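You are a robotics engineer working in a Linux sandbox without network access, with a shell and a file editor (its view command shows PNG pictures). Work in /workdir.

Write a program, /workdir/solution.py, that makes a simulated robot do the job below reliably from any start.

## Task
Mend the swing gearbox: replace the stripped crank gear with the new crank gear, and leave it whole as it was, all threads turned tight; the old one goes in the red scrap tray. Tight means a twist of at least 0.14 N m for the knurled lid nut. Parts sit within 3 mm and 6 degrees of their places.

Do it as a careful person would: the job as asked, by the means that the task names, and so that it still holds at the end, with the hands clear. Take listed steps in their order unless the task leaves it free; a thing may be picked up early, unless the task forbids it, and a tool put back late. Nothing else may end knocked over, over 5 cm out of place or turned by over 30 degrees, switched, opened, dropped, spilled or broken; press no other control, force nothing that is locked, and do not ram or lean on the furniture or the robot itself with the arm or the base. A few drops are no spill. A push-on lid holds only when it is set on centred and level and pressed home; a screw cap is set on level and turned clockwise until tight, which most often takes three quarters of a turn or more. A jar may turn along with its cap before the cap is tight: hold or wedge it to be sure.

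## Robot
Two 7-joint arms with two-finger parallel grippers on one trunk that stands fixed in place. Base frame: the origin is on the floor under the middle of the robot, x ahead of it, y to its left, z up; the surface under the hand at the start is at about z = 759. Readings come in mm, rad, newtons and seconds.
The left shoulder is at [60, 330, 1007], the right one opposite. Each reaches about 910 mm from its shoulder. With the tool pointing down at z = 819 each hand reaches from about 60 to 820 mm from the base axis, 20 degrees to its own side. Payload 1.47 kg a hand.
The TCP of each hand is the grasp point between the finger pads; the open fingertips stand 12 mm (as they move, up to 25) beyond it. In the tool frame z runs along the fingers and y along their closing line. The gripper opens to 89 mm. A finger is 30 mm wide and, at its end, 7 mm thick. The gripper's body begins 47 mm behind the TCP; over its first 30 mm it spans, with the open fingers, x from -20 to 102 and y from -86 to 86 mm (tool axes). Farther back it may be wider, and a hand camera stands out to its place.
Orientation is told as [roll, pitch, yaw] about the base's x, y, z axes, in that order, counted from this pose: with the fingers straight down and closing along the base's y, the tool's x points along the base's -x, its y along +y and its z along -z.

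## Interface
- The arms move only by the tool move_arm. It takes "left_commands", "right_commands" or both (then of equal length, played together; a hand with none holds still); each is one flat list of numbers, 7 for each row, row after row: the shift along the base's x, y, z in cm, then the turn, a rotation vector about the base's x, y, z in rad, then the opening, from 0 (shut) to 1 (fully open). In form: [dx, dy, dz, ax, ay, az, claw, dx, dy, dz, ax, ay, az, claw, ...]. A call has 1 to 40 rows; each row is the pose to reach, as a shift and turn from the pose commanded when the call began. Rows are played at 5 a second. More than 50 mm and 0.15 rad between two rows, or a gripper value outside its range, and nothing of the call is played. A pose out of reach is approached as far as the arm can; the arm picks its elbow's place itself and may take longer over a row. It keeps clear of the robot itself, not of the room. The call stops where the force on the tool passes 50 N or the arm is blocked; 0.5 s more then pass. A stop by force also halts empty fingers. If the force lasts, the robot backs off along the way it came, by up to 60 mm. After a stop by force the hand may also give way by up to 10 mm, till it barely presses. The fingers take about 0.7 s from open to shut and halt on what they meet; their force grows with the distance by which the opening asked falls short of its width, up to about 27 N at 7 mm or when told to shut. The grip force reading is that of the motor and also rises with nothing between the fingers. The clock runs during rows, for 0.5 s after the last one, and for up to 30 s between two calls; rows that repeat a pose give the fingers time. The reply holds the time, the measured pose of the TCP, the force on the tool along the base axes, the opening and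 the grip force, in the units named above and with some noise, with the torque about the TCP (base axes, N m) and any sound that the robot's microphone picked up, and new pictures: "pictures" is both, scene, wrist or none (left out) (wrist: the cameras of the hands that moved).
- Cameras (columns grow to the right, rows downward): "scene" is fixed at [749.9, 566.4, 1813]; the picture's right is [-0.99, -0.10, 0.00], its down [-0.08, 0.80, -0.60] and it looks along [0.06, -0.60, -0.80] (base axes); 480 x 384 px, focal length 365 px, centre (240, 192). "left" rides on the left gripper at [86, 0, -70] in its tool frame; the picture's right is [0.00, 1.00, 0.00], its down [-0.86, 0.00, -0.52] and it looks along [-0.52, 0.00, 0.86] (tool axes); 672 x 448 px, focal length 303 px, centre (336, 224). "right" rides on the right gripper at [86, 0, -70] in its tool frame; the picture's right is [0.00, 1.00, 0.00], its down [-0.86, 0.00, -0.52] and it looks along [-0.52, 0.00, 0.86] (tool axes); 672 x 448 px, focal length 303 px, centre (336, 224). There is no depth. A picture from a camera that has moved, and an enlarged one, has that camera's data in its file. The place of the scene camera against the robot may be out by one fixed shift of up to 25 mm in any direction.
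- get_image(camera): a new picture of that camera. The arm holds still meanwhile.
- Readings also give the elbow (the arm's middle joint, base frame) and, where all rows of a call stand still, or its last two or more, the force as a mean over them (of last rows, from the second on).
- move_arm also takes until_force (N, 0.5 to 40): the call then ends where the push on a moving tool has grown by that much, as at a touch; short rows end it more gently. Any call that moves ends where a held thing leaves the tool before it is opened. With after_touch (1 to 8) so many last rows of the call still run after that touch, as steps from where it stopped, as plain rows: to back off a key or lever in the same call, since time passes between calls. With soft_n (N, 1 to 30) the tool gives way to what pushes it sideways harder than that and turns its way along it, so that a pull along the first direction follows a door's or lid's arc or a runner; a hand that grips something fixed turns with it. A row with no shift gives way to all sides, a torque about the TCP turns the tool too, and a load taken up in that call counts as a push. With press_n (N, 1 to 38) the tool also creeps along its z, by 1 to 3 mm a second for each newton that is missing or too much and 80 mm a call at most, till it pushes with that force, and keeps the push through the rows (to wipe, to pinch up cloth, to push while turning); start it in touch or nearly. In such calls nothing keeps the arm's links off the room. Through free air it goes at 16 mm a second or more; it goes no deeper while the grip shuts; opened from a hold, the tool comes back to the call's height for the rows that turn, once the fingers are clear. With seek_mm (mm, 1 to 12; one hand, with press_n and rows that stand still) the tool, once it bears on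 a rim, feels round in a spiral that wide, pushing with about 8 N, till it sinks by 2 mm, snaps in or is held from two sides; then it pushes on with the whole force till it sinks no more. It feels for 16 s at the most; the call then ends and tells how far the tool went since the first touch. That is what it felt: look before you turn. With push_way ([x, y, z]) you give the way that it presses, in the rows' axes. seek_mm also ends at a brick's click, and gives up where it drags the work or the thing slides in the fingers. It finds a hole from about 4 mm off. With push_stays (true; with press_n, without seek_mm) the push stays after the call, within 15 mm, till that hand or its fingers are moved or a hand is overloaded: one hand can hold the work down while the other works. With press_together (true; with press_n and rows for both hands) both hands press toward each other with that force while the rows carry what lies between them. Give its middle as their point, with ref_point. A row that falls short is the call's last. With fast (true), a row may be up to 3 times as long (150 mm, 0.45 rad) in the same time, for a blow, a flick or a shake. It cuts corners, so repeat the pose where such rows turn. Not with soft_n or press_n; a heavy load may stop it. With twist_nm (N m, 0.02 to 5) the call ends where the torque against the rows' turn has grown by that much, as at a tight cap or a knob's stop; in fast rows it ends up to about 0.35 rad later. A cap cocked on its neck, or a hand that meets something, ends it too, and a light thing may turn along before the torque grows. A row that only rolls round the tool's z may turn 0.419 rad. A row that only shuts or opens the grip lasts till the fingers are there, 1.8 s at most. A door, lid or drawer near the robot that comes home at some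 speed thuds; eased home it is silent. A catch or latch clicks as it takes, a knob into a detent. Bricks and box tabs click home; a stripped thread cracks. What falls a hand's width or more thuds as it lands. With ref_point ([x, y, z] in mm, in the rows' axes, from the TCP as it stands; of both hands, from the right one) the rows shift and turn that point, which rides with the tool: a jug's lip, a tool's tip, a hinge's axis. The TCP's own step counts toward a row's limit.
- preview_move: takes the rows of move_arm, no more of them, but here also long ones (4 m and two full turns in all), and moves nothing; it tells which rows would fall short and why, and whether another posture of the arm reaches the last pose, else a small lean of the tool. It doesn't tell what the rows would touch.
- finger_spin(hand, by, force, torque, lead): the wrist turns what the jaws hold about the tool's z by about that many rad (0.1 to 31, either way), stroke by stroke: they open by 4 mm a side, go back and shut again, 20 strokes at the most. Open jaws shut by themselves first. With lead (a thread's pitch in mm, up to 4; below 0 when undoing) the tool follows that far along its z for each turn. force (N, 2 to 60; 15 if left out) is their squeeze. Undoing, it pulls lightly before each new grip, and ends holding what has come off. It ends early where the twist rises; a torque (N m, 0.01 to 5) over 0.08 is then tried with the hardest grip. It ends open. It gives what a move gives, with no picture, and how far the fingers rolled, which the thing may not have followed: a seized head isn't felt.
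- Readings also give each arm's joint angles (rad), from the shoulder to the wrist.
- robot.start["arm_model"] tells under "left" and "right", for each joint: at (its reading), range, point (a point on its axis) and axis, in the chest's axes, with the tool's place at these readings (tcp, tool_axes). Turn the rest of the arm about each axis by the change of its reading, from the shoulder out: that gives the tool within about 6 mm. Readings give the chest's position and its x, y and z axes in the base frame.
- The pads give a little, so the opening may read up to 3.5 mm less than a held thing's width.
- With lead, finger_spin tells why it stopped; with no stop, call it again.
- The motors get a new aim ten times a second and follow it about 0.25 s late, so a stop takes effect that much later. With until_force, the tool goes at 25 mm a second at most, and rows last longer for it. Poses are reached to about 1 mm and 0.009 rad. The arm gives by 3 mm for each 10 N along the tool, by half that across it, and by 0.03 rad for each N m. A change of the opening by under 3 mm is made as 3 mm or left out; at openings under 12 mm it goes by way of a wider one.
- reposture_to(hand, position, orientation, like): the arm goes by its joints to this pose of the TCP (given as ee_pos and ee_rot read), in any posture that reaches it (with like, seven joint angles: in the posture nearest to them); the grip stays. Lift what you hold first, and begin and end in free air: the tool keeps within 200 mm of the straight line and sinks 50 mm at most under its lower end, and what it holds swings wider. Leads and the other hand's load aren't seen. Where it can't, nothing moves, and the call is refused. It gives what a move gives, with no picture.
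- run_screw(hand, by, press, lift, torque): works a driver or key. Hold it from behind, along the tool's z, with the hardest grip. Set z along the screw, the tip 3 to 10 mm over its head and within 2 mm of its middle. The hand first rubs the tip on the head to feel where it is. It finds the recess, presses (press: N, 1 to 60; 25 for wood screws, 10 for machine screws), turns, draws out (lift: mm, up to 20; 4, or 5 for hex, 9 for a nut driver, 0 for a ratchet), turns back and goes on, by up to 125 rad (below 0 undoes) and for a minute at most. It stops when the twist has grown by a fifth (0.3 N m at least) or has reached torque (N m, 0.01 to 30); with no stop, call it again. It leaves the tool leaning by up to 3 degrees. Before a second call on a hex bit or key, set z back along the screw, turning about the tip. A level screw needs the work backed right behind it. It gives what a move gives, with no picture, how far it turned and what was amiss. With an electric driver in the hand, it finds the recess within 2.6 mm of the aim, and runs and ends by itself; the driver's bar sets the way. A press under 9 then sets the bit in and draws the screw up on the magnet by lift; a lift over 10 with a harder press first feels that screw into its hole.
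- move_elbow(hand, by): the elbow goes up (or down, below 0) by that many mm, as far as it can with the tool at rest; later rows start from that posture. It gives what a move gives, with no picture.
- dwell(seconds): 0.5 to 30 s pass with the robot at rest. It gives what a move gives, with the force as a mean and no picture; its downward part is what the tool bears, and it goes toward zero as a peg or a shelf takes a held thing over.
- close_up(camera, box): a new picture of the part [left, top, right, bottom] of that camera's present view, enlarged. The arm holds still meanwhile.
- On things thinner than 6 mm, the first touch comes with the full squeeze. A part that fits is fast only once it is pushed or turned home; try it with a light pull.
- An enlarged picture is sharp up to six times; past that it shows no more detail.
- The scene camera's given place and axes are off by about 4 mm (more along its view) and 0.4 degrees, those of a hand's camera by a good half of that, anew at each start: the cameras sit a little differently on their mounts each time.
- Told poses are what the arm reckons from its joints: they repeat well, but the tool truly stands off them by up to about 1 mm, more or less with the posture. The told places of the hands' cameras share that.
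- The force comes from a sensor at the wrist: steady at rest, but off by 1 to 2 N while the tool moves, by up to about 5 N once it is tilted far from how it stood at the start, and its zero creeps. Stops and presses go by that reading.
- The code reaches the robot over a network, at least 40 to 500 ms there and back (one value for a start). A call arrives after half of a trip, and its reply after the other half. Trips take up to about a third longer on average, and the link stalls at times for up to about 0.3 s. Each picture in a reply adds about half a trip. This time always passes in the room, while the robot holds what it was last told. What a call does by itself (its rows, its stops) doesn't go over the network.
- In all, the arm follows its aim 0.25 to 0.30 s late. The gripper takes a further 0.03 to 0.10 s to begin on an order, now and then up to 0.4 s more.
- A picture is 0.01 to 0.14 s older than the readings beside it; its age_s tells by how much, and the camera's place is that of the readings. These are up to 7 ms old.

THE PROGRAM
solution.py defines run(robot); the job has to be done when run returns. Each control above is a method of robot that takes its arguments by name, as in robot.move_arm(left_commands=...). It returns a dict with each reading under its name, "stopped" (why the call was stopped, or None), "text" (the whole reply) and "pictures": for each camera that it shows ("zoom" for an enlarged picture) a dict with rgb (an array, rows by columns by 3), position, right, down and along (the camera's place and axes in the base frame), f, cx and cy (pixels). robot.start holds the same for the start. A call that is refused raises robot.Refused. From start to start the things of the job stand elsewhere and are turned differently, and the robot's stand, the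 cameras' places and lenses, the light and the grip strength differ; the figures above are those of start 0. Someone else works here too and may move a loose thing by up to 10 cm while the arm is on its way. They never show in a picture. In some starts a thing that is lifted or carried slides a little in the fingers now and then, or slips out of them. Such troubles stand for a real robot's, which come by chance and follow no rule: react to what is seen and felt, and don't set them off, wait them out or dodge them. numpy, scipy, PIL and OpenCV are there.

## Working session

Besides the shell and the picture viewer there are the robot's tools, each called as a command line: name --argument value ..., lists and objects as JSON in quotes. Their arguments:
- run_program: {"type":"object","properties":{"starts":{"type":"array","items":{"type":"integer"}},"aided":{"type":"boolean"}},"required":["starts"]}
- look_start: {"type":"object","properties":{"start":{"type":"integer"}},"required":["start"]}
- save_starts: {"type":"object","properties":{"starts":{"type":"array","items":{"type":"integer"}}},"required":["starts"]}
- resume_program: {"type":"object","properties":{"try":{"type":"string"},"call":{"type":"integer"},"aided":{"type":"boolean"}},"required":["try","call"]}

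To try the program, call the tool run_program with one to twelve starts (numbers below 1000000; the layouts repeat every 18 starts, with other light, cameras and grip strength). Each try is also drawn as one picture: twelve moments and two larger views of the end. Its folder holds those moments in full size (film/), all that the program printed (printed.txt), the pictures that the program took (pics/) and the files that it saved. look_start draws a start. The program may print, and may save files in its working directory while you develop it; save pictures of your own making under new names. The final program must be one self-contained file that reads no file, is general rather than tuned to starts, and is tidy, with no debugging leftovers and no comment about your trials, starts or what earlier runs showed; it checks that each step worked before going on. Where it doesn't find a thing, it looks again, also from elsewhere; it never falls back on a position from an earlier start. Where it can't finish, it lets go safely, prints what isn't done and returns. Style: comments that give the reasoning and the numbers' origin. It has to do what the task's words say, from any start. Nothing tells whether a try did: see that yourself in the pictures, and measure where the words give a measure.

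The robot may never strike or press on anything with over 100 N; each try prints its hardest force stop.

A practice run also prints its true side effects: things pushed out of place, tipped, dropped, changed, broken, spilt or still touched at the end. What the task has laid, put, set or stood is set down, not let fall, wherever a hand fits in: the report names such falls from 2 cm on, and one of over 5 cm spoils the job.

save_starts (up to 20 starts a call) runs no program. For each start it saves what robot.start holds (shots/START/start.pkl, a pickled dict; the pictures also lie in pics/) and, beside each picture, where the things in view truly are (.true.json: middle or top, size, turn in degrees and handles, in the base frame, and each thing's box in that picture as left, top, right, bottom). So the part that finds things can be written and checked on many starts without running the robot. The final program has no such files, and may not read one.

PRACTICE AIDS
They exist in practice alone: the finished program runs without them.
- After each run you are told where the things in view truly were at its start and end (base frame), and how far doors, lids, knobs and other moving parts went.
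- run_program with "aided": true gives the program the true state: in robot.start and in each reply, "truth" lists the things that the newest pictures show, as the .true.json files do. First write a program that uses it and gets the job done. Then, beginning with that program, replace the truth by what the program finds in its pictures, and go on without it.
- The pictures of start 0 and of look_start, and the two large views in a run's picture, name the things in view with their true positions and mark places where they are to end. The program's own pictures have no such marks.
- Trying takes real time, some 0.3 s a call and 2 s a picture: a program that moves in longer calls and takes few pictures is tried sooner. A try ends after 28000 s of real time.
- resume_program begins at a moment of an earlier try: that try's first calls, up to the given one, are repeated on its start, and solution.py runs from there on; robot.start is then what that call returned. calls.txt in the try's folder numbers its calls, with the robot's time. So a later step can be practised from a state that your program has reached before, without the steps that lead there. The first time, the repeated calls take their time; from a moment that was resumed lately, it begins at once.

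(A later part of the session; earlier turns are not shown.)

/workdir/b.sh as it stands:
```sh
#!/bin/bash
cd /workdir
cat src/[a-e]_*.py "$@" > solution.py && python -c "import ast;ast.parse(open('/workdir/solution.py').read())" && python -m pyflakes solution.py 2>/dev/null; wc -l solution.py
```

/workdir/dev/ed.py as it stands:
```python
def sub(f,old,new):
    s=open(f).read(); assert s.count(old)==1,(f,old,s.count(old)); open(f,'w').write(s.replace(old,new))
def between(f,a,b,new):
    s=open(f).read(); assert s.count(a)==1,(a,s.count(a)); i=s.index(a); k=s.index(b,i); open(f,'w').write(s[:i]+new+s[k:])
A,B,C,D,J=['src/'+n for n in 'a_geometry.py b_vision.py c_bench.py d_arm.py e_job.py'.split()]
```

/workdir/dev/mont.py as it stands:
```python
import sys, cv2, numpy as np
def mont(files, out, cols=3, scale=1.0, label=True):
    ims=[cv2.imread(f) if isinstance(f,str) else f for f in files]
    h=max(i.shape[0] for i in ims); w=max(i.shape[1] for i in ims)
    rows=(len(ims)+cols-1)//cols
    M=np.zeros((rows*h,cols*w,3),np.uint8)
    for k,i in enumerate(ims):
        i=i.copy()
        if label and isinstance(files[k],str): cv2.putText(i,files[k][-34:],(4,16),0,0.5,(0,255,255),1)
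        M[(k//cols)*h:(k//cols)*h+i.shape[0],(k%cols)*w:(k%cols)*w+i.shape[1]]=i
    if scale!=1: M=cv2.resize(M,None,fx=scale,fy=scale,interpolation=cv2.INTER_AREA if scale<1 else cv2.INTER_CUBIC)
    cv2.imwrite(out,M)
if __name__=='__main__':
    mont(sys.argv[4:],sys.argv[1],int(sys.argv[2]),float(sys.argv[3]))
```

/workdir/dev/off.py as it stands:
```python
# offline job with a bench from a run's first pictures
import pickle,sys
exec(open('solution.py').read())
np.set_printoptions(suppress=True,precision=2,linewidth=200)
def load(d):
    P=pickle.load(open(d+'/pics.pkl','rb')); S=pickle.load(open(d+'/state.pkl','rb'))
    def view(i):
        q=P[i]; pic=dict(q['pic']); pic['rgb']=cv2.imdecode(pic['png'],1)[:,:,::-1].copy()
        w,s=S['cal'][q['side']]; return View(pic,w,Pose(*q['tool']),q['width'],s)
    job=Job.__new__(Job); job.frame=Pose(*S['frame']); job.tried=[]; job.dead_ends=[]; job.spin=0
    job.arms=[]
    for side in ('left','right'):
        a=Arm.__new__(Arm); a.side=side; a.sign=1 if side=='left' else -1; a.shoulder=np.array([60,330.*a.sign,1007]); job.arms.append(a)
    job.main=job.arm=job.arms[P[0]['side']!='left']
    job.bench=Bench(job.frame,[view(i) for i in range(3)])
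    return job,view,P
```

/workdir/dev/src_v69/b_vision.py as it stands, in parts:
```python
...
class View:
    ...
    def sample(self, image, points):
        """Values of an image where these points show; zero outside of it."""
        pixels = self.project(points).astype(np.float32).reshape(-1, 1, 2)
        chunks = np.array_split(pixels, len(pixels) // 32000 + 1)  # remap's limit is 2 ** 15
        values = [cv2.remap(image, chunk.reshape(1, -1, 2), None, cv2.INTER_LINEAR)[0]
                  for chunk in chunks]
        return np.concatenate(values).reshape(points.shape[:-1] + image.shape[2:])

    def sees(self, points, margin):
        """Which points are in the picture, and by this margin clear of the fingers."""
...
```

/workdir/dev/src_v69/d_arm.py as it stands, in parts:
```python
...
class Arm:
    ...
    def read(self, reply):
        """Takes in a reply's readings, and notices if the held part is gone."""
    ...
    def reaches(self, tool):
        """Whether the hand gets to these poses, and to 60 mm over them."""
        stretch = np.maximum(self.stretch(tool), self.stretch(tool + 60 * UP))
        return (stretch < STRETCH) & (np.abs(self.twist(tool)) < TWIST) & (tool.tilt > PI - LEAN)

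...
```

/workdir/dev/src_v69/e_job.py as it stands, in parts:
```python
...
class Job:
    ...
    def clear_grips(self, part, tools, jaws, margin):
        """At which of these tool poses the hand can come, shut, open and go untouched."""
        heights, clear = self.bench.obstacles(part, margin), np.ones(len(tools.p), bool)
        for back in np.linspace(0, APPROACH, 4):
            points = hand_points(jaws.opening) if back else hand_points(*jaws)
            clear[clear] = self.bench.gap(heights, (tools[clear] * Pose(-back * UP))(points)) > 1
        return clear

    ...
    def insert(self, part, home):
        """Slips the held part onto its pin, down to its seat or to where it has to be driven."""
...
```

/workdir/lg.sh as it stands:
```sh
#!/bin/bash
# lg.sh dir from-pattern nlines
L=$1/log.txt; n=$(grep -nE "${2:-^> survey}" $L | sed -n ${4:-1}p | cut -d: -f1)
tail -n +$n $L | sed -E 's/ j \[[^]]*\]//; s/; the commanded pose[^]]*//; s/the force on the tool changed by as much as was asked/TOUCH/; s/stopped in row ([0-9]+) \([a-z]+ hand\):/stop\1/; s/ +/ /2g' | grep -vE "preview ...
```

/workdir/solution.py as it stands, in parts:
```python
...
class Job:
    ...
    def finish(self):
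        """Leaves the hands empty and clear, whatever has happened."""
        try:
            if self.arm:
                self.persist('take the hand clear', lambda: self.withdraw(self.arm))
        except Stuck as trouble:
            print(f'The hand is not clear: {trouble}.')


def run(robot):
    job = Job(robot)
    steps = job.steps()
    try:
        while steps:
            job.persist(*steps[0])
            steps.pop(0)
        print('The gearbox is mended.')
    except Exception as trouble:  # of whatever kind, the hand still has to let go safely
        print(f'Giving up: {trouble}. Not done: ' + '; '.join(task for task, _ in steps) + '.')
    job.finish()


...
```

```bash
cd /workdir; for s in 5005 5011 5015; do grep -A60 "^> take_off knob" runs/084_start$s/log.txt | grep -E "> set_down|> let_go|> take |> shift|> find" | head -4;  grep -A12 "^> put_on knob" runs/084_start$s/log.txt | grep -E "> take |> shift|> find|judge"; done
```

```text
 > take knob <[ 0.  0. 35.] yaw 0 lean 0> [40,22] 
  > set_down <[ 519.4 -220.   759.4] hd -60 tilt 0.0> 
   > let_go knob <[ 519.4 -220.   759.4] hd -60 tilt 0.0> 
 > take lid nut <[ 0.  0. 32.] yaw 0 lean 0> [36,21.30] 
 > take knob <[ 0.  0. 35.] yaw 15 lean 0> [40,22] 
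   judge inspect knob 1.86 <[ 520.2 -219.1  759.4] hd -60 tilt 0.0> ERR [0.23 0.91 0.4 ] 
 > take knob <[ 0.  0. 35.] yaw 0 lean 0> [40,22] 
  > set_down <[470.1 -86.2 759. ] hd -135 tilt 0.0> 
   > let_go knob <[470.1 -86.2 759. ] hd -135 tilt 0.0> 
 > take lid nut <[ 0.  0. 32.] yaw 0 lean 0> [36,21.30] 
 > take knob <[ 0.  0. 35.] yaw 180 lean 0> [40,22] 
   judge inspect knob 1.90 <[470.9 -86.7 759. ] hd -135 tilt 0.0> ERR [-0.12 -0.74 -0.  ] 
 > take knob <[ 0.  0. 35.] yaw 0 lean 0> [40,22] 
  > set_down <[661.7 -50.4 759. ] hd -90 tilt 0.0> 
   > let_go knob <[661.7 -50.4 759. ] hd -90 tilt 0.0> 
 > take lid nut <[ 0.  0. 32.] yaw 0 lean 0> [36,21.30] 
 > take knob <[ 0.  0. 35.] yaw 0 lean 0> [40,22] 
   judge inspect knob 1.91 <[661.3 -49.5 759. ] hd -90 tilt 0.0> ERR [-0.67  0.51 -0.  ] 
```

```bash
cd /workdir; python - <<'E'
exec(open('dev/ed.py').read())
between(J,"        for margin in (6, 4):\n","    def slanted_ways",'''        costs += 2 * ~self.clear_grips(part, tools, part.jaws, 6)
        good = self.clear_grips(part, tools, part.jaws, 4) & arm.reaches(tools) & (failures < 2)
        return grips[good][np.argmin(costs[good])] if good.any() else None

''')
E
./b.sh dev/hook.py;  ./lg.sh runs/084_start5015 "put_on knob" 30
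```

```text
1961 solution.py
> put_on knob 
 > plain_way knob 
 < plain_way <[ 0. 0. 35.] yaw 0 lean 0> 0.0s 
 > take knob <[ 0. 0. 35.] yaw 0 lean 0> [40,22] 
  #233 t662.5 r 6r <[661.6 -50. 838.9] yaw -90 lean 0> F [ 0.2 -0.7 0.7] w 40.4 e 165 
   judge inspect knob 1.91 <[661.3 -49.5 759. ] hd -90 tilt 0.0> ERR [-0.67 0.51 -0. ] 
  #235 t664.1 r 2r <[660.8 -49.7 824.1] yaw -90 lean 0> F [ 0.2 -0.9 0.8] w 40.4 e 161 
  #236 t665.5 r 4r <[661.9 -48.9 823.7] yaw -90 lean 0> F [ 0.2 -0.7 0.7] w 40.4 e 161 
  #237 t667.0 r 4r <[661.6 -50.1 824.7] yaw -90 lean 0> F [-0.1 -0.9 0.6] w 40.4 e 161 
  #238 t668.5 r 4r <[661.2 -49.7 823.4] yaw -90 lean 0> F [-0.1 -0.6 0.5] w 40.4 e 161 
  #239 t671.3 r 11r <[661.3 -49.5 794.2] yaw -90 lean 0> F [ 0.1 -0.8 0.6] w 40.4 e 150 {'until_force': 5} 
  #240 t673.0 r 3r <[661.4 -49.5 794.3] yaw -90 lean 0> F [ 0. -0.7 0.7] w 22.0 e 150 
  #241 t674.6 r 5r <[661.5 -49.3 804.5] yaw -90 lean 0> F [ 0.1 -0.9 0.6] w 22.0 e 154 {'until_force': 12} 
 > insert knob <[ 557.7 -113.2 833. ] hd -90 tilt 0.0> 
  #243 t676.0 r 2r <[661. -49.8 828.6] yaw -90 lean 0> F [ 0. -1.1 0.9] w 21.6 e 162 
  #244 t678.9 r 11r <[ 557.7 -113.2 894.4] yaw -90 lean 0> F [-0.2 -0.8 0.8] w 21.6 e 263 
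   judge inspect knob 1.43 <[ 557.3 -115.4 858.1] hd -90 tilt 0.6> ERR [-0.77 0.66 0.11] 
  #246 t681.0 r 4r <[ 558.4 -110.6 886.5] yaw -90 lean 0> F [-0.2 -0.8 0.9] w 21.6 e 260 {'until_force': 3} 
  #247 t682.4 r 4r <[ 557.5 -111.6 886.6] yaw -90 lean 0> F [ 0. -0.7 0.5] w 21.6 e 261 
  #248 t683.9 r 4r <[ 558.3 -110.2 886.8] yaw -90 lean 0> F [ 0. -0.5 0.6] w 21.6 e 260 
  #249 t685.4 r 4r <[ 557.9 -111.4 886.4] yaw -90 lean 0> F [ 0. -0.6 0.5] w 21.6 e 261 
  #250 t687.5 r 8r <[ 557.9 -110.9 871.1] yaw -90 lean 0> F [ 0. -0.7 1.2] w 21.6 e 258 {'until_force': 3} ["stop8 TOUCH]
  #251 t688.9 r 3r <[ 558.4 -110.6 871.1] yaw -90 lean 0> F [ 0. -0.7 1.1] w 21.6 e 257 {'until_force': 7} ["stop3 TOUCH]
 > push_knob 
  #252 t697.8 r 3r <[ 557.6 -111.4 870. ] yaw -90 lean 2> F [ 0.1 -0.2 0.6] w 21.6 e 260 {'press_n': 15, 'seek_mm': 3} ['the right tool went since the first touch: [-0.8, -1.0, -1.1]', 'heard: snap', 
 < push_knob True 0.0s 
 > let_go knob <[ 557.7 -113.2 833. ] hd -90 tilt 0.0> 
  #253 t699.2 r 3r <[ 557.6 -111.4 870. ] yaw -90 lean 2> F [ 0. -0.8 0.8] w 40.4 e 260 
  #254 t700.3 r 2r <[ 557.7 -113.5 915.7] yaw -90 lean 2> F [-0.3 -0.5 0.6] w 40.4 e 269 
 #256 t701.5 r 2r <[ 557.1 -113.1 911.9] yaw -90 lean 0> F [ 0.2 -0.7 0.8] w 40.4 e 266 
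```

run_program --starts '[5011,5005]' --aided true

```text
start 5011: the program ran to its end; ended at 605 s after 247 calls; force stops 0; side effects: none; picture: runs/085_start5011/film.png
truly, at the start (base frame, mm): new crank gear middle [633.0, 100.0, 772.0], turned 24.0 degrees; gearbox lid middle [560.0, -92.0, 823.0], turned -90.0 degrees; knurled lid nut middle [560.0, -55.0, 841.0], turned -90.0 degrees; swing knob middle [558.0, -113.0, 847.0], turned -90.0 degrees; swing scrap top [501.0, 35.0, 763.0], turned -87.0 degrees; red scrap tray middle [501.0, 35.0, 771.0], turned -87.0 degrees
truly, at the end (base frame, mm): gearbox lid middle [561.0, -92.0, 823.0], turned -90.0 degrees; knurled lid nut middle [560.0, -55.0, 841.0], turned -78.0 degrees; swing knob middle [558.0, -113.0, 847.0], turned -90.0 degrees; stripped crank gear middle [502.0, 37.0, 776.0], turned -90.0 degrees; swing scrap top [501.0, 35.0, 763.0], turned -87.0 degrees
truly, parts that move: press ram slides from 0 (shut) to 44 (open) mm: -0 at the start, -0 to -0 on the way, -0 at the end
The gearbox is mended.
calls 247 clock 605.1 cpu 28

start 5005: the program ran to its end; ended at 716 s after 270 calls; force stops 0; side effects: none; picture: runs/085_start5005/film.png
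truly, at the start (base frame, mm): new crank gear middle [674.0, 15.0, 772.0], turned -141.0 degrees; gearbox lid middle [610.0, -142.0, 823.0], turned -90.0 degrees; knurled lid nut middle [610.0, -105.0, 841.0], turned -90.0 degrees; swing knob middle [608.0, -163.0, 847.0], turned -90.0 degrees; swing scrap top [511.0, -113.0, 763.0], turned -101.0 degrees; red scrap tray middle [511.0, -113.0, 771.0], turned -101.0 degrees
truly, at the end (base frame, mm): new crank gear middle [608.0, -136.0, 812.0], turned -138.0 degrees; gearbox lid middle [611.0, -143.0, 823.0], turned -90.0 degrees; knurled lid nut middle [610.0, -105.0, 841.0], turned 0.0 degrees; swing knob middle [608.0, -163.0, 847.0], turned -90.0 degrees; stripped crank gear middle [516.0, -108.0, 776.0], turned -75.0 degrees; swing scrap top [511.0, -113.0, 763.0], turned -101.0 degrees
truly, parts that move: press ram slides from 0 (shut) to 44 (open) mm: -0 at the start, -0 to -0 on the way, -0 at the end
fit the worm wheel: the worm wheel is not where it was; trying again
The gearbox is mended.
calls 270 clock 715.7 cpu 39
```

```bash
cd /workdir; cat dev/nut.py | head -30; python dev/nut.py runs/084* | cut -c1-200; ./lg.sh runs/084_start5008 "> tighten" 8 | cut -c1-330; grep -A8 "> tighten" runs/084_start5008/log.txt | sed -E 's/.*e [0-9]+ //' | cut -c1-420
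```

```text
import sys,re,pickle
for d in sys.argv[1:]:
    L=open(d+'/log.txt').read()
    i=L.rindex('> tighten'); seg=L[i:L.index('< tighten',i)]
    rolls=[(float(m[1]),int(m[2]),'T' if 'rose to' in m[3] else m[3][3:40] or '-') for m in re.finditer(r"rolled: (-?[\d.]+)', 'strokes: (\d+)'(.*?)\]",seg)]
    P=pickle.load(open(d+'/pics.pkl','rb'))
    a=int(re.findall(r'pic (\d+)',L[:i])[-1]); b=int(re.search(r'pic (\d+)',L[i:])[1])
    def g(n):
        o=[o for o in P[n]['truth'] or [] if o['name']=='knurled lid nut']
        return o[0] if o else None
    A,B=g(a),g(b)
    k=[k for k in A if 'turn' in k or 'yaw' in k][0] if A else None
    print(d[5:],rolls,'first %.1f'%sum(r[0] for r in rolls[:-1]),A and B and ('turned %.0f z %.2f'%((B[k]-A[k]+180)%360-180,B['centre'][2])))
084_start5004 [(20.944, 7, '-'), (4.503, 4, 'T'), (6.004, 6, '-')] first 25.4 turned -30 z 841.00
084_start5005 [(20.071, 7, '-'), (5.428, 4, 'T'), (6.004, 6, '-')] first 25.5 turned -29 z 841.00
084_start5006 [(21.118, 7, '-'), (4.241, 4, 'T'), (6.004, 5, '-')] first 25.4 turned -28 z 841.00
084_start5007 [(21.118, 7, '-'), (4.049, 4, 'T'), (3.351, 5, 'T')] first 25.2 turned -23 z 841.00
084_start5008 [(20.071, 7, '-'), (5.411, 4, 'T'), (0.506, 2, 'T')] first 25.5 turned -28 z 841.00
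084_start5009 [(20.595, 7, '-'), (4.503, 4, 'T'), (2.81, 4, 'T')] first 25.1 turned -23 z 841.00
084_start5010 [(20.944, 7, '-'), (4.52, 4, 'T'), (0.017, 2, 'T')] first 25.5 turned -28 z 841.00
084_start5011 [(21.118, 7, '-'), (3.875, 4, 'T'), (6.004, 5, '-')] first 25.0 turned -32 z 841.00
084_start5012 [(20.944, 7, '-'), (4.52, 4, 'T'), (6.004, 6, '-')] first 25.5 turned -29 z 841.00
084_start5013 [(19.897, 7, '-'), (5.253, 4, 'T'), (6.004, 5, '-')] first 25.1 turned -32 z 841.00
084_start5014 [(20.769, 7, '-'), (4.782, 9, 'T'), (0.367, 2, 'T')] first 25.6 turned -28 z 841.00
084_start5015 [(20.071, 7, '-'), (4.957, 4, 'T'), (6.004, 7, '-')] first 25.0 turned -32 z 841.00
 > tighten 
  #211 t516.2 r 0r <[ 608.6 -104.7 866.4] yaw 19 lean 1> F [-0.4 -0.2 -0.3] w 32.4 e 226 {'by': 30, 'lead': 0.8, 'force': 30, 'torque': 0.18} ['fingers rolled: 20.071', 'strokes: 7']
  #212 t550.0 r 0r <[ 608.3 -104.3 866.4] yaw 122 lean 1> F [-0.6 -0.1 -0.5] w 32.4 e 230 {'by': 30, 'lead': 0.8, 'force': 30, 'torque': 0.18} ['fingers rolled: 5.411', 'strokes: 4', 'stopped: the twi
  #213 t564.5 r 0r <[ 608.7 -103.6 866.6] yaw 87 lean 1> F [-0.5 -0.5 -0.5] w 32.8 e 229 {'by': 6, 'force': 60, 'torque': 0.252} ['fingers rolled: 0.506', 'strokes: 2', 'stopped: the twist at the wris
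 < tighten True 0.0s 
 > let_go lid nut <[ 608.5 -105. 830.5] hd -90 tilt 0.0> 
  #214 t565.7 r 3r <[ 608.8 -103.6 866.6] yaw 87 lean 1> F [-0.5 -0.3 -0.3] w 35.6 e 229 
  #215 t566.8 r 2r <[ 608.4 -103.3 911.7] yaw 87 lean 1> F [-0.5 -0.5 -0.5] w 35.6 e 238 
 > tighten 
{'by': 30, 'lead': 0.8, 'force': 30, 'torque': 0.18} ['fingers rolled: 20.071', 'strokes: 7']
{'by': 30, 'lead': 0.8, 'force': 30, 'torque': 0.18} ['fingers rolled: 5.411', 'strokes: 4', 'stopped: the twist at the wrist rose to the torque asked for']
{'by': 6, 'force': 60, 'torque': 0.252} ['fingers rolled: 0.506', 'strokes: 2', 'stopped: the twist at the wrist rose to the torque asked for']
 < tighten True 0.0s 
 > let_go lid nut <[ 608.5 -105.   830.5] hd -90 tilt 0.0> 
 
 
 #216 preview every row is in reach
```

```bash
cd /workdir; python - <<'E'
exec(open('dev/ed.py').read())
sub(J,"""        except Stuck as trouble:
            print(f'The hand is not clear""","""        except Exception as trouble:
            print(f'The hand is not clear""")
E
./b.sh; awk 'length>100{print FILENAME": "FNR}' solution.py; grep -n -i "truth\|open(\|pickle\|trial\|practice\|earlier run\|debug" solution.py; python -c "print([(s,s%18) for s in (7014,7015,7016,7017,7018,7019,7020,7021,7022,7023,7024,7025)])"; cp solution.py dev/solution_v70.py
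```

```text
1870 solution.py
[(7014, 12), (7015, 13), (7016, 14), (7017, 15), (7018, 16), (7019, 17), (7020, 0), (7021, 1), (7022, 2), (7023, 3), (7024, 4), (7025, 5)]
```

run_program --starts '[7014,7015,7016,7017,7018,7019,7020,7021,7022,7023,7024,7025]'

```text
start 7014: the program ran to its end; ended at 676 s after 251 calls; force stops 0; side effects: none; picture: runs/086_start7014/film.png
truly, at the start (base frame, mm): new crank gear middle [649.0, 28.0, 772.0], turned -41.0 degrees; gearbox lid middle [610.0, -142.0, 823.0], turned -90.0 degrees; knurled lid nut middle [610.0, -105.0, 841.0], turned -90.0 degrees; swing knob middle [608.0, -163.0, 847.0], turned -90.0 degrees; swing scrap top [531.0, -23.0, 763.0], turned 49.0 degrees; red scrap tray middle [531.0, -23.0, 771.0], turned 49.0 degrees
truly, at the end (base frame, mm): new crank gear middle [608.0, -136.0, 812.0], turned -45.0 degrees; gearbox lid middle [611.0, -142.0, 823.0], turned -90.0 degrees; knurled lid nut middle [610.0, -105.0, 841.0], turned 2.0 degrees; swing knob middle [608.0, -163.0, 847.0], turned -90.0 degrees; stripped crank gear middle [536.0, -16.0, 776.0], turned -105.0 degrees; swing scrap top [531.0, -22.0, 763.0], turned 49.0 degrees
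truly, parts that move: press ram slides from 0 (shut) to 44 (open) mm: -0 at the start, -0 to -0 on the way, -0 at the end; press lever turns from 0 (shut) to 115 (open) degrees: -0 at the start, -0 to -0 on the way, -0 at the end
The gearbox is mended.

start 7015: the program ran to its end; ended at 611 s after 251 calls; force stops 0; side effects: none; picture: runs/086_start7015/film.png
truly, at the start (base frame, mm): new crank gear middle [696.0, -96.0, 772.0], turned -96.0 degrees; gearbox lid middle [610.0, -92.0, 823.0], turned -90.0 degrees; knurled lid nut middle [610.0, -55.0, 841.0], turned -90.0 degrees; swing knob middle [608.0, -113.0, 847.0], turned -90.0 degrees; swing scrap top [538.0, 21.0, 763.0], turned 41.0 degrees; red scrap tray middle [538.0, 21.0, 771.0], turned 41.0 degrees
truly, at the end (base frame, mm): gearbox lid middle [611.0, -92.0, 823.0], turned -90.0 degrees; knurled lid nut middle [610.0, -55.0, 841.0], turned -7.0 degrees; swing knob middle [608.0, -113.0, 847.0], turned -90.0 degrees; stripped crank gear middle [543.0, 26.0, 776.0], turned -105.0 degrees; swing scrap top [539.0, 21.0, 763.0], turned 41.0 degrees
truly, parts that move: press ram slides from 0 (shut) to 44 (open) mm: -0 at the start, -0 to -0 on the way, -0 at the end; press lever turns from 0 (shut) to 115 (open) degrees: -0 at the start, -0 to -0 on the way, -0 at the end
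The gearbox is mended.

start 7016: the program ran to its end; ended at 628 s after 239 calls; force stops 0; side effects: none; picture: runs/086_start7016/film.png
truly, at the start (base frame, mm): new crank gear middle [571.0, 67.0, 772.0], turned -12.0 degrees; gearbox lid middle [510.0, -92.0, 823.0], turned -90.0 degrees; knurled lid nut middle [510.0, -55.0, 841.0], turned -90.0 degrees; swing knob middle [508.0, -113.0, 847.0], turned -90.0 degrees; swing scrap top [461.0, 63.0, 763.0], turned -78.0 degrees; red scrap tray middle [461.0, 63.0, 771.0], turned -78.0 degrees
truly, at the end (base frame, mm): gearbox lid middle [510.0, -92.0, 823.0], turned -90.0 degrees; knurled lid nut middle [510.0, -55.0, 841.0], turned -90.0 degrees; swing knob middle [508.0, -113.0, 847.0], turned -90.0 degrees; stripped crank gear middle [465.0, 49.0, 776.0], turned -90.0 degrees; swing scrap top [461.0, 63.0, 763.0], turned -78.0 degrees
truly, parts that move: press ram slides from 0 (shut) to 44 (open) mm: -0 at the start, -0 to -0 on the way, -0 at the end
The gearbox is mended.

start 7017: the program ran to its end; ended at 610 s after 239 calls; force stops 0; side effects: none; picture: runs/086_start7017/film.png
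truly, at the start (base frame, mm): new crank gear middle [689.0, -8.0, 772.0], turned 33.0 degrees; gearbox lid middle [660.0, -92.0, 823.0], turned -90.0 degrees; knurled lid nut middle [660.0, -55.0, 841.0], turned -90.0 degrees; swing knob middle [658.0, -113.0, 847.0], turned -90.0 degrees; swing scrap top [568.0, 112.0, 763.0], turned -70.0 degrees; red scrap tray middle [568.0, 112.0, 771.0], turned -70.0 degrees
truly, at the end (base frame, mm): new crank gear middle [658.0, -86.0, 812.0], turned 33.0 degrees; gearbox lid middle [660.0, -91.0, 823.0], turned -90.0 degrees; knurled lid nut middle [660.0, -55.0, 841.0], turned -21.0 degrees; swing knob middle [658.0, -113.0, 847.0], turned -90.0 degrees; stripped crank gear middle [569.0, 106.0, 776.0], turned -90.0 degrees; swing scrap top [568.0, 112.0, 763.0], turned -70.0 degrees
truly, parts that move: press ram slides from 0 (shut) to 44 (open) mm: -0 at the start, -0 to -0 on the way, -0 at the end
The gearbox is mended.

start 7018: the program ran to its end; ended at 746 s after 239 calls; force stops 0; side effects: none; picture: runs/086_start7018/film.png
truly, at the start (base frame, mm): new crank gear middle [413.0, -307.0, 772.0], turned -55.0 degrees; gearbox lid middle [510.0, -192.0, 823.0], turned -90.0 degrees; knurled lid nut middle [510.0, -155.0, 841.0], turned -90.0 degrees; swing knob middle [508.0, -213.0, 847.0], turned -90.0 degrees; swing scrap top [605.0, -58.0, 763.0], turned -26.0 degrees; red scrap tray middle [605.0, -58.0, 771.0], turned -26.0 degrees
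truly, at the end (base frame, mm): new crank gear middle [508.0, -186.0, 812.0], turned -55.0 degrees; gearbox lid middle [511.0, -192.0, 823.0], turned -90.0 degrees; knurled lid nut middle [510.0, -155.0, 841.0], turned -28.0 degrees; swing knob middle [508.0, -213.0, 847.0], turned -90.0 degrees; stripped crank gear middle [601.0, -57.0, 776.0], turned -90.0 degrees; swing scrap top [605.0, -58.0, 763.0], turned -26.0 degrees
truly, parts that move: press ram slides from 0 (shut) to 44 (open) mm: -0 at the start, -0 to -0 on the way, -0 at the end
The gearbox is mended.

start 7019: the program ran to its end; ended at 711 s after 256 calls; force stops 0; side effects: none; picture: runs/086_start7019/film.png
truly, at the start (base frame, mm): new crank gear middle [472.0, -200.0, 772.0], turned -108.0 degrees; gearbox lid middle [560.0, -192.0, 823.0], turned -90.0 degrees; knurled lid nut middle [560.0, -155.0, 841.0], turned -90.0 degrees; swing knob middle [558.0, -213.0, 847.0], turned -90.0 degrees; swing scrap top [532.0, -52.0, 763.0], turned -83.0 degrees; red scrap tray middle [532.0, -52.0, 771.0], turned -83.0 degrees
truly, at the end (base frame, mm): new crank gear middle [558.0, -186.0, 812.0], turned -108.0 degrees; gearbox lid middle [561.0, -191.0, 823.0], turned -90.0 degrees; knurled lid nut middle [560.0, -155.0, 841.0], turned 0.0 degrees; swing knob middle [558.0, -213.0, 847.0], turned -89.0 degrees; stripped crank gear middle [530.0, -46.0, 776.0], turned -90.0 degrees; swing scrap top [532.0, -52.0, 763.0], turned -83.0 degrees
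truly, parts that move: press ram slides from 0 (shut) to 44 (open) mm: -0 at the start, -0 to -0 on the way, -0 at the end; press lever turns from 0 (shut) to 115 (open) degrees: -0 at the start, -0 to -0 on the way, -0 at the end
The gearbox is mended.

start 7020: the program ran to its end; ended at 586 s after 241 calls; force stops 0; side effects: none; picture: runs/086_start7020/film.png
truly, at the start (base frame, mm): new crank gear middle [647.0, 138.0, 772.0], turned 40.0 degrees; gearbox lid middle [610.0, -42.0, 823.0], turned -90.0 degrees; knurled lid nut middle [610.0, -5.0, 841.0], turned -90.0 degrees; swing knob middle [608.0, -63.0, 847.0], turned -90.0 degrees; swing scrap top [505.0, 47.0, 763.0], turned -92.0 degrees; red scrap tray middle [505.0, 47.0, 771.0], turned -92.0 degrees
truly, at the end (base frame, mm): gearbox lid middle [610.0, -42.0, 823.0], turned -90.0 degrees; knurled lid nut middle [610.0, -5.0, 841.0], turned -67.0 degrees; swing knob middle [608.0, -63.0, 847.0], turned -90.0 degrees; stripped crank gear middle [509.0, 51.0, 776.0], turned -90.0 degrees; swing scrap top [505.0, 47.0, 763.0], turned -92.0 degrees
truly, parts that move: press ram slides from 0 (shut) to 44 (open) mm: -0 at the start, -0 to -0 on the way, -0 at the end
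The gearbox is mended.

start 7021: the program ran to its end; ended at 653 s after 243 calls; force stops 0; side effects: none; picture: runs/086_start7021/film.png
truly, at the start (base frame, mm): new crank gear middle [674.0, 15.0, 772.0], turned -141.0 degrees; gearbox lid middle [610.0, -142.0, 823.0], turned -90.0 degrees; knurled lid nut middle [610.0, -105.0, 841.0], turned -90.0 degrees; swing knob middle [608.0, -163.0, 847.0], turned -90.0 degrees; swing scrap top [511.0, -113.0, 763.0], turned -101.0 degrees; red scrap tray middle [511.0, -113.0, 771.0], turned -101.0 degrees
truly, at the end (base frame, mm): new crank gear middle [608.0, -136.0, 812.0], turned -139.0 degrees; gearbox lid middle [610.0, -142.0, 823.0], turned -90.0 degrees; knurled lid nut middle [610.0, -105.0, 841.0], turned -3.0 degrees; swing knob middle [608.0, -163.0, 847.0], turned -90.0 degrees; stripped crank gear middle [517.0, -112.0, 776.0], turned -75.0 degrees; swing scrap top [511.0, -113.0, 763.0], turned -101.0 degrees
truly, parts that move: press ram slides from 0 (shut) to 44 (open) mm: -0 at the start, -0 to -0 on the way, -0 at the end; press lever turns from 0 (shut) to 115 (open) degrees: -0 at the start, -0 to -0 on the way, -0 at the end
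The gearbox is mended.

start 7022: the program ran to its end; ended at 639 s after 248 calls; force stops 0; side effects: none; picture: runs/086_start7022/film.png
truly, at the start (base frame, mm): new crank gear middle [439.0, -19.0, 772.0], turned 96.0 degrees; gearbox lid middle [510.0, -42.0, 823.0], turned -90.0 degrees; knurled lid nut middle [510.0, -5.0, 841.0], turned -90.0 degrees; swing knob middle [508.0, -63.0, 847.0], turned -90.0 degrees; swing scrap top [484.0, 135.0, 763.0], turned -69.0 degrees; red scrap tray middle [484.0, 135.0, 771.0], turned -69.0 degrees
truly, at the end (base frame, mm): gearbox lid middle [511.0, -42.0, 823.0], turned -90.0 degrees; knurled lid nut middle [510.0, -5.0, 841.0], turned -85.0 degrees; swing knob middle [508.0, -63.0, 847.0], turned -90.0 degrees; stripped crank gear middle [488.0, 123.0, 776.0], turned -90.0 degrees; swing scrap top [484.0, 134.0, 763.0], turned -69.0 degrees
truly, parts that move: press ram slides from 0 (shut) to 44 (open) mm: -0 at the start, -0 to -0 on the way, -0 at the end; press lever turns from 0 (shut) to 115 (open) degrees: -0 at the start, -0 to -0 on the way, -0 at the end
The gearbox is mended.

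start 7023: the program ran to its end; ended at 625 s after 247 calls; force stops 0; side effects: none; picture: runs/086_start7023/film.png
truly, at the start (base frame, mm): new crank gear middle [597.0, 90.0, 772.0], turned 138.0 degrees; gearbox lid middle [510.0, -92.0, 823.0], turned -90.0 degrees; knurled lid nut middle [510.0, -55.0, 841.0], turned -90.0 degrees; swing knob middle [508.0, -113.0, 847.0], turned -90.0 degrees; swing scrap top [502.0, 58.0, 763.0], turned 93.0 degrees; red scrap tray middle [502.0, 58.0, 771.0], turned 93.0 degrees
truly, at the end (base frame, mm): gearbox lid middle [511.0, -93.0, 823.0], turned -90.0 degrees; knurled lid nut middle [510.0, -55.0, 841.0], turned -91.0 degrees; swing knob middle [508.0, -113.0, 847.0], turned -90.0 degrees; stripped crank gear middle [503.0, 57.0, 776.0], turned -90.0 degrees; swing scrap top [502.0, 58.0, 763.0], turned 93.0 degrees
truly, parts that move: press ram slides from 0 (shut) to 44 (open) mm: -0 at the start, -0 to -0 on the way, -0 at the end
The gearbox is mended.

start 7024: the program ran to its end; ended at 631 s after 248 calls; force stops 0; side effects: none; picture: runs/086_start7024/film.png
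truly, at the start (base frame, mm): new crank gear middle [519.0, -99.0, 772.0], turned -85.0 degrees; gearbox lid middle [610.0, -142.0, 823.0], turned -90.0 degrees; knurled lid nut middle [610.0, -105.0, 841.0], turned -90.0 degrees; swing knob middle [608.0, -163.0, 847.0], turned -90.0 degrees; swing scrap top [572.0, 39.0, 763.0], turned 8.0 degrees; red scrap tray middle [572.0, 39.0, 771.0], turned 8.0 degrees
truly, at the end (base frame, mm): new crank gear middle [608.0, -136.0, 812.0], turned -86.0 degrees; gearbox lid middle [611.0, -142.0, 823.0], turned -90.0 degrees; knurled lid nut middle [610.0, -105.0, 841.0], turned -1.0 degrees; swing knob middle [608.0, -163.0, 847.0], turned -90.0 degrees; stripped crank gear middle [583.0, 40.0, 776.0], turned -90.0 degrees; swing scrap top [572.0, 39.0, 763.0], turned 8.0 degrees
truly, parts that move: press ram slides from 0 (shut) to 44 (open) mm: -0 at the start, -0 to -0 on the way, -0 at the end
The gearbox is mended.

start 7025: the program ran to its end; ended at 972 s after 390 calls; force stops 0; side effects: none; picture: runs/086_start7025/film.png
truly, at the start (base frame, mm): new crank gear middle [468.0, 399.0, 772.0], turned 22.0 degrees; gearbox lid middle [567.0, 437.0, 823.0], turned -45.0 degrees; knurled lid nut middle [541.0, 463.0, 841.0], turned -45.0 degrees; swing knob middle [580.0, 421.0, 847.0], turned -45.0 degrees; swing scrap top [428.0, 561.0, 763.0], turned 173.0 degrees; red scrap tray middle [428.0, 561.0, 771.0], turned 173.0 degrees
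truly, at the end (base frame, mm): gearbox lid middle [567.0, 436.0, 823.0], turned -45.0 degrees; knurled lid nut middle [541.0, 463.0, 841.0], turned -39.0 degrees; swing knob middle [657.0, 610.0, 773.0], turned -30.0 degrees; stripped crank gear middle [438.0, 560.0, 776.0], turned -45.0 degrees; swing scrap top [428.0, 561.0, 763.0], turned 173.0 degrees; red scrap tray middle [428.0, 561.0, 771.0], turned 173.0 degrees
truly, parts that move: press ram slides from 0 (shut) to 44 (open) mm: -0 at the start, -0 to -0 on the way, -0 at the end; press lever turns from 0 (shut) to 115 (open) degrees: -0 at the start, -0 to -0 on the way, -0 at the end; third third small parts rack drawer slides from 0 (shut) to 125 (open) mm: 0 at the start, 0 to 0 on the way, 0 at the end; third second small parts rack drawer slides from 0 (shut) to 125 (open) mm: 0 at the start, 0 to 0 on the way, 0 at the end
push the knob home: the knob is not where it was; trying again
push the knob home: there is no way to take hold of the knob; trying again
push the knob home: there is no way to take hold of the knob; trying again
push the knob home: there is no way to take hold of the knob; trying again
push the knob home: there is no way to take hold of the knob; trying again
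push the knob home: there is no way to take hold of the knob; trying again
push the knob home: there is no way to take hold of the knob; trying again
push the knob home: there is no way to take hold of the knob; trying again
push the knob home: there is no way to take hold of the knob; trying again
push the knob home: there is no way to take hold of the knob; trying again
Giving up: it went wrong too often. Not done: push the knob home; see that the stripped gear is still in the tray.
```

```bash
cd /workdir; ls runs/086_start7025/pics | grep png | tail -8; python - <<'E'
import sys,glob
sys.path.insert(0,'dev')
from mont import mont
f=sorted(glob.glob('runs/086_start7025/pics/*.png'))
mont(f[-6:],'/tmp/m.png',3,.62)
E
```

```text
405_zoom.png
408_zoom.png
412_left.png
415_left.png
418_left.png
421_zoom.png
424_zoom.png
427_zoom.png
```

View /tmp/m.png

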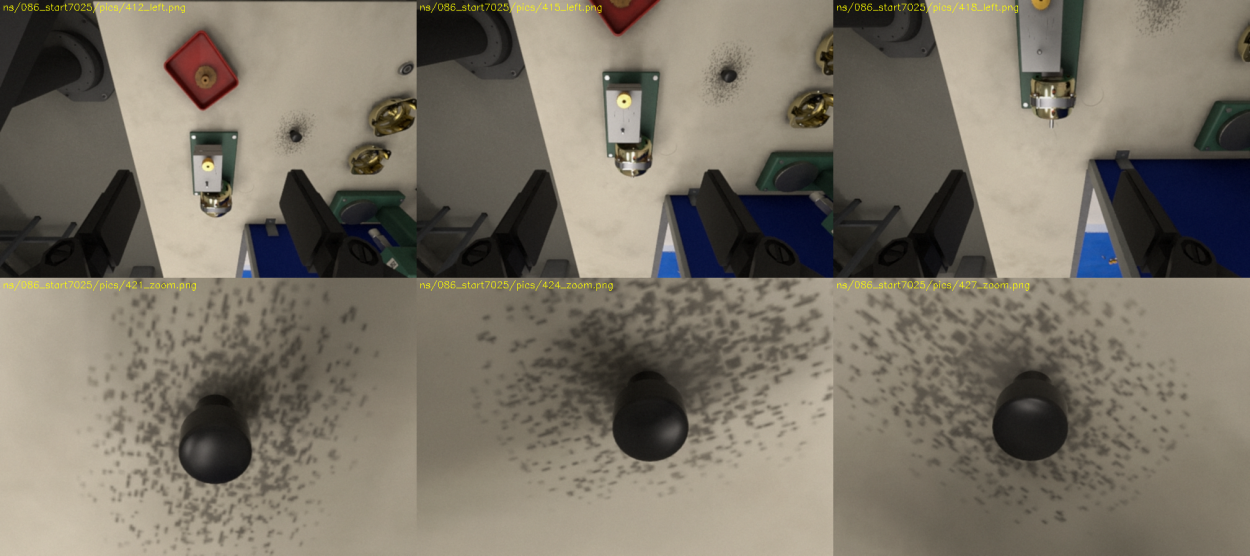

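```bash
cd /workdir; cat > /tmp/t.py <<'E'
exec(open('dev/off.py').read())
import glob,os
sys.path.insert(0,'dev')
from mont import mont
D={}
for d in sorted(glob.glob('runs/0[5-8]*')):
    if os.path.exists(d+'/state.pkl') and not d.startswith(('runs/078','runs/077','runs/076','runs/075')): D[int(d.split('start')[1])%18]=d
ims=[]
for k in sorted(D):
    job,view,P=load(D[k]); b=job.bench
    im=np.zeros(b.top.shape+(3,),np.uint8)
    for i in (2,0,1):
        v=view(i); s=v.sees(b.cells,3); im[s]=v.sample(v.rgb,b.cells)[s][:,::-1]
    for m,c in ((b.top,(0,255,0)),(b.tall,(0,0,255))):
        cs,_=cv2.findContours(np.uint8(m),cv2.RETR_LIST,cv2.CHAIN_APPROX_NONE); cv2.drawContours(im,cs,-1,c,1)
    im=im[65:355,150:400].copy(); cv2.putText(im,str(k),(3,15),0,.5,(0,255,255),1); ims.append(im)
print(sorted(D)); mont(ims,'/tmp/m.png',6,1)
E
python /tmp/t.py
```

```text
[0, 1, 2, 3, 4, 5, 6, 7, 8, 9, 10, 11, 12, 13, 14, 15, 16, 17]
```

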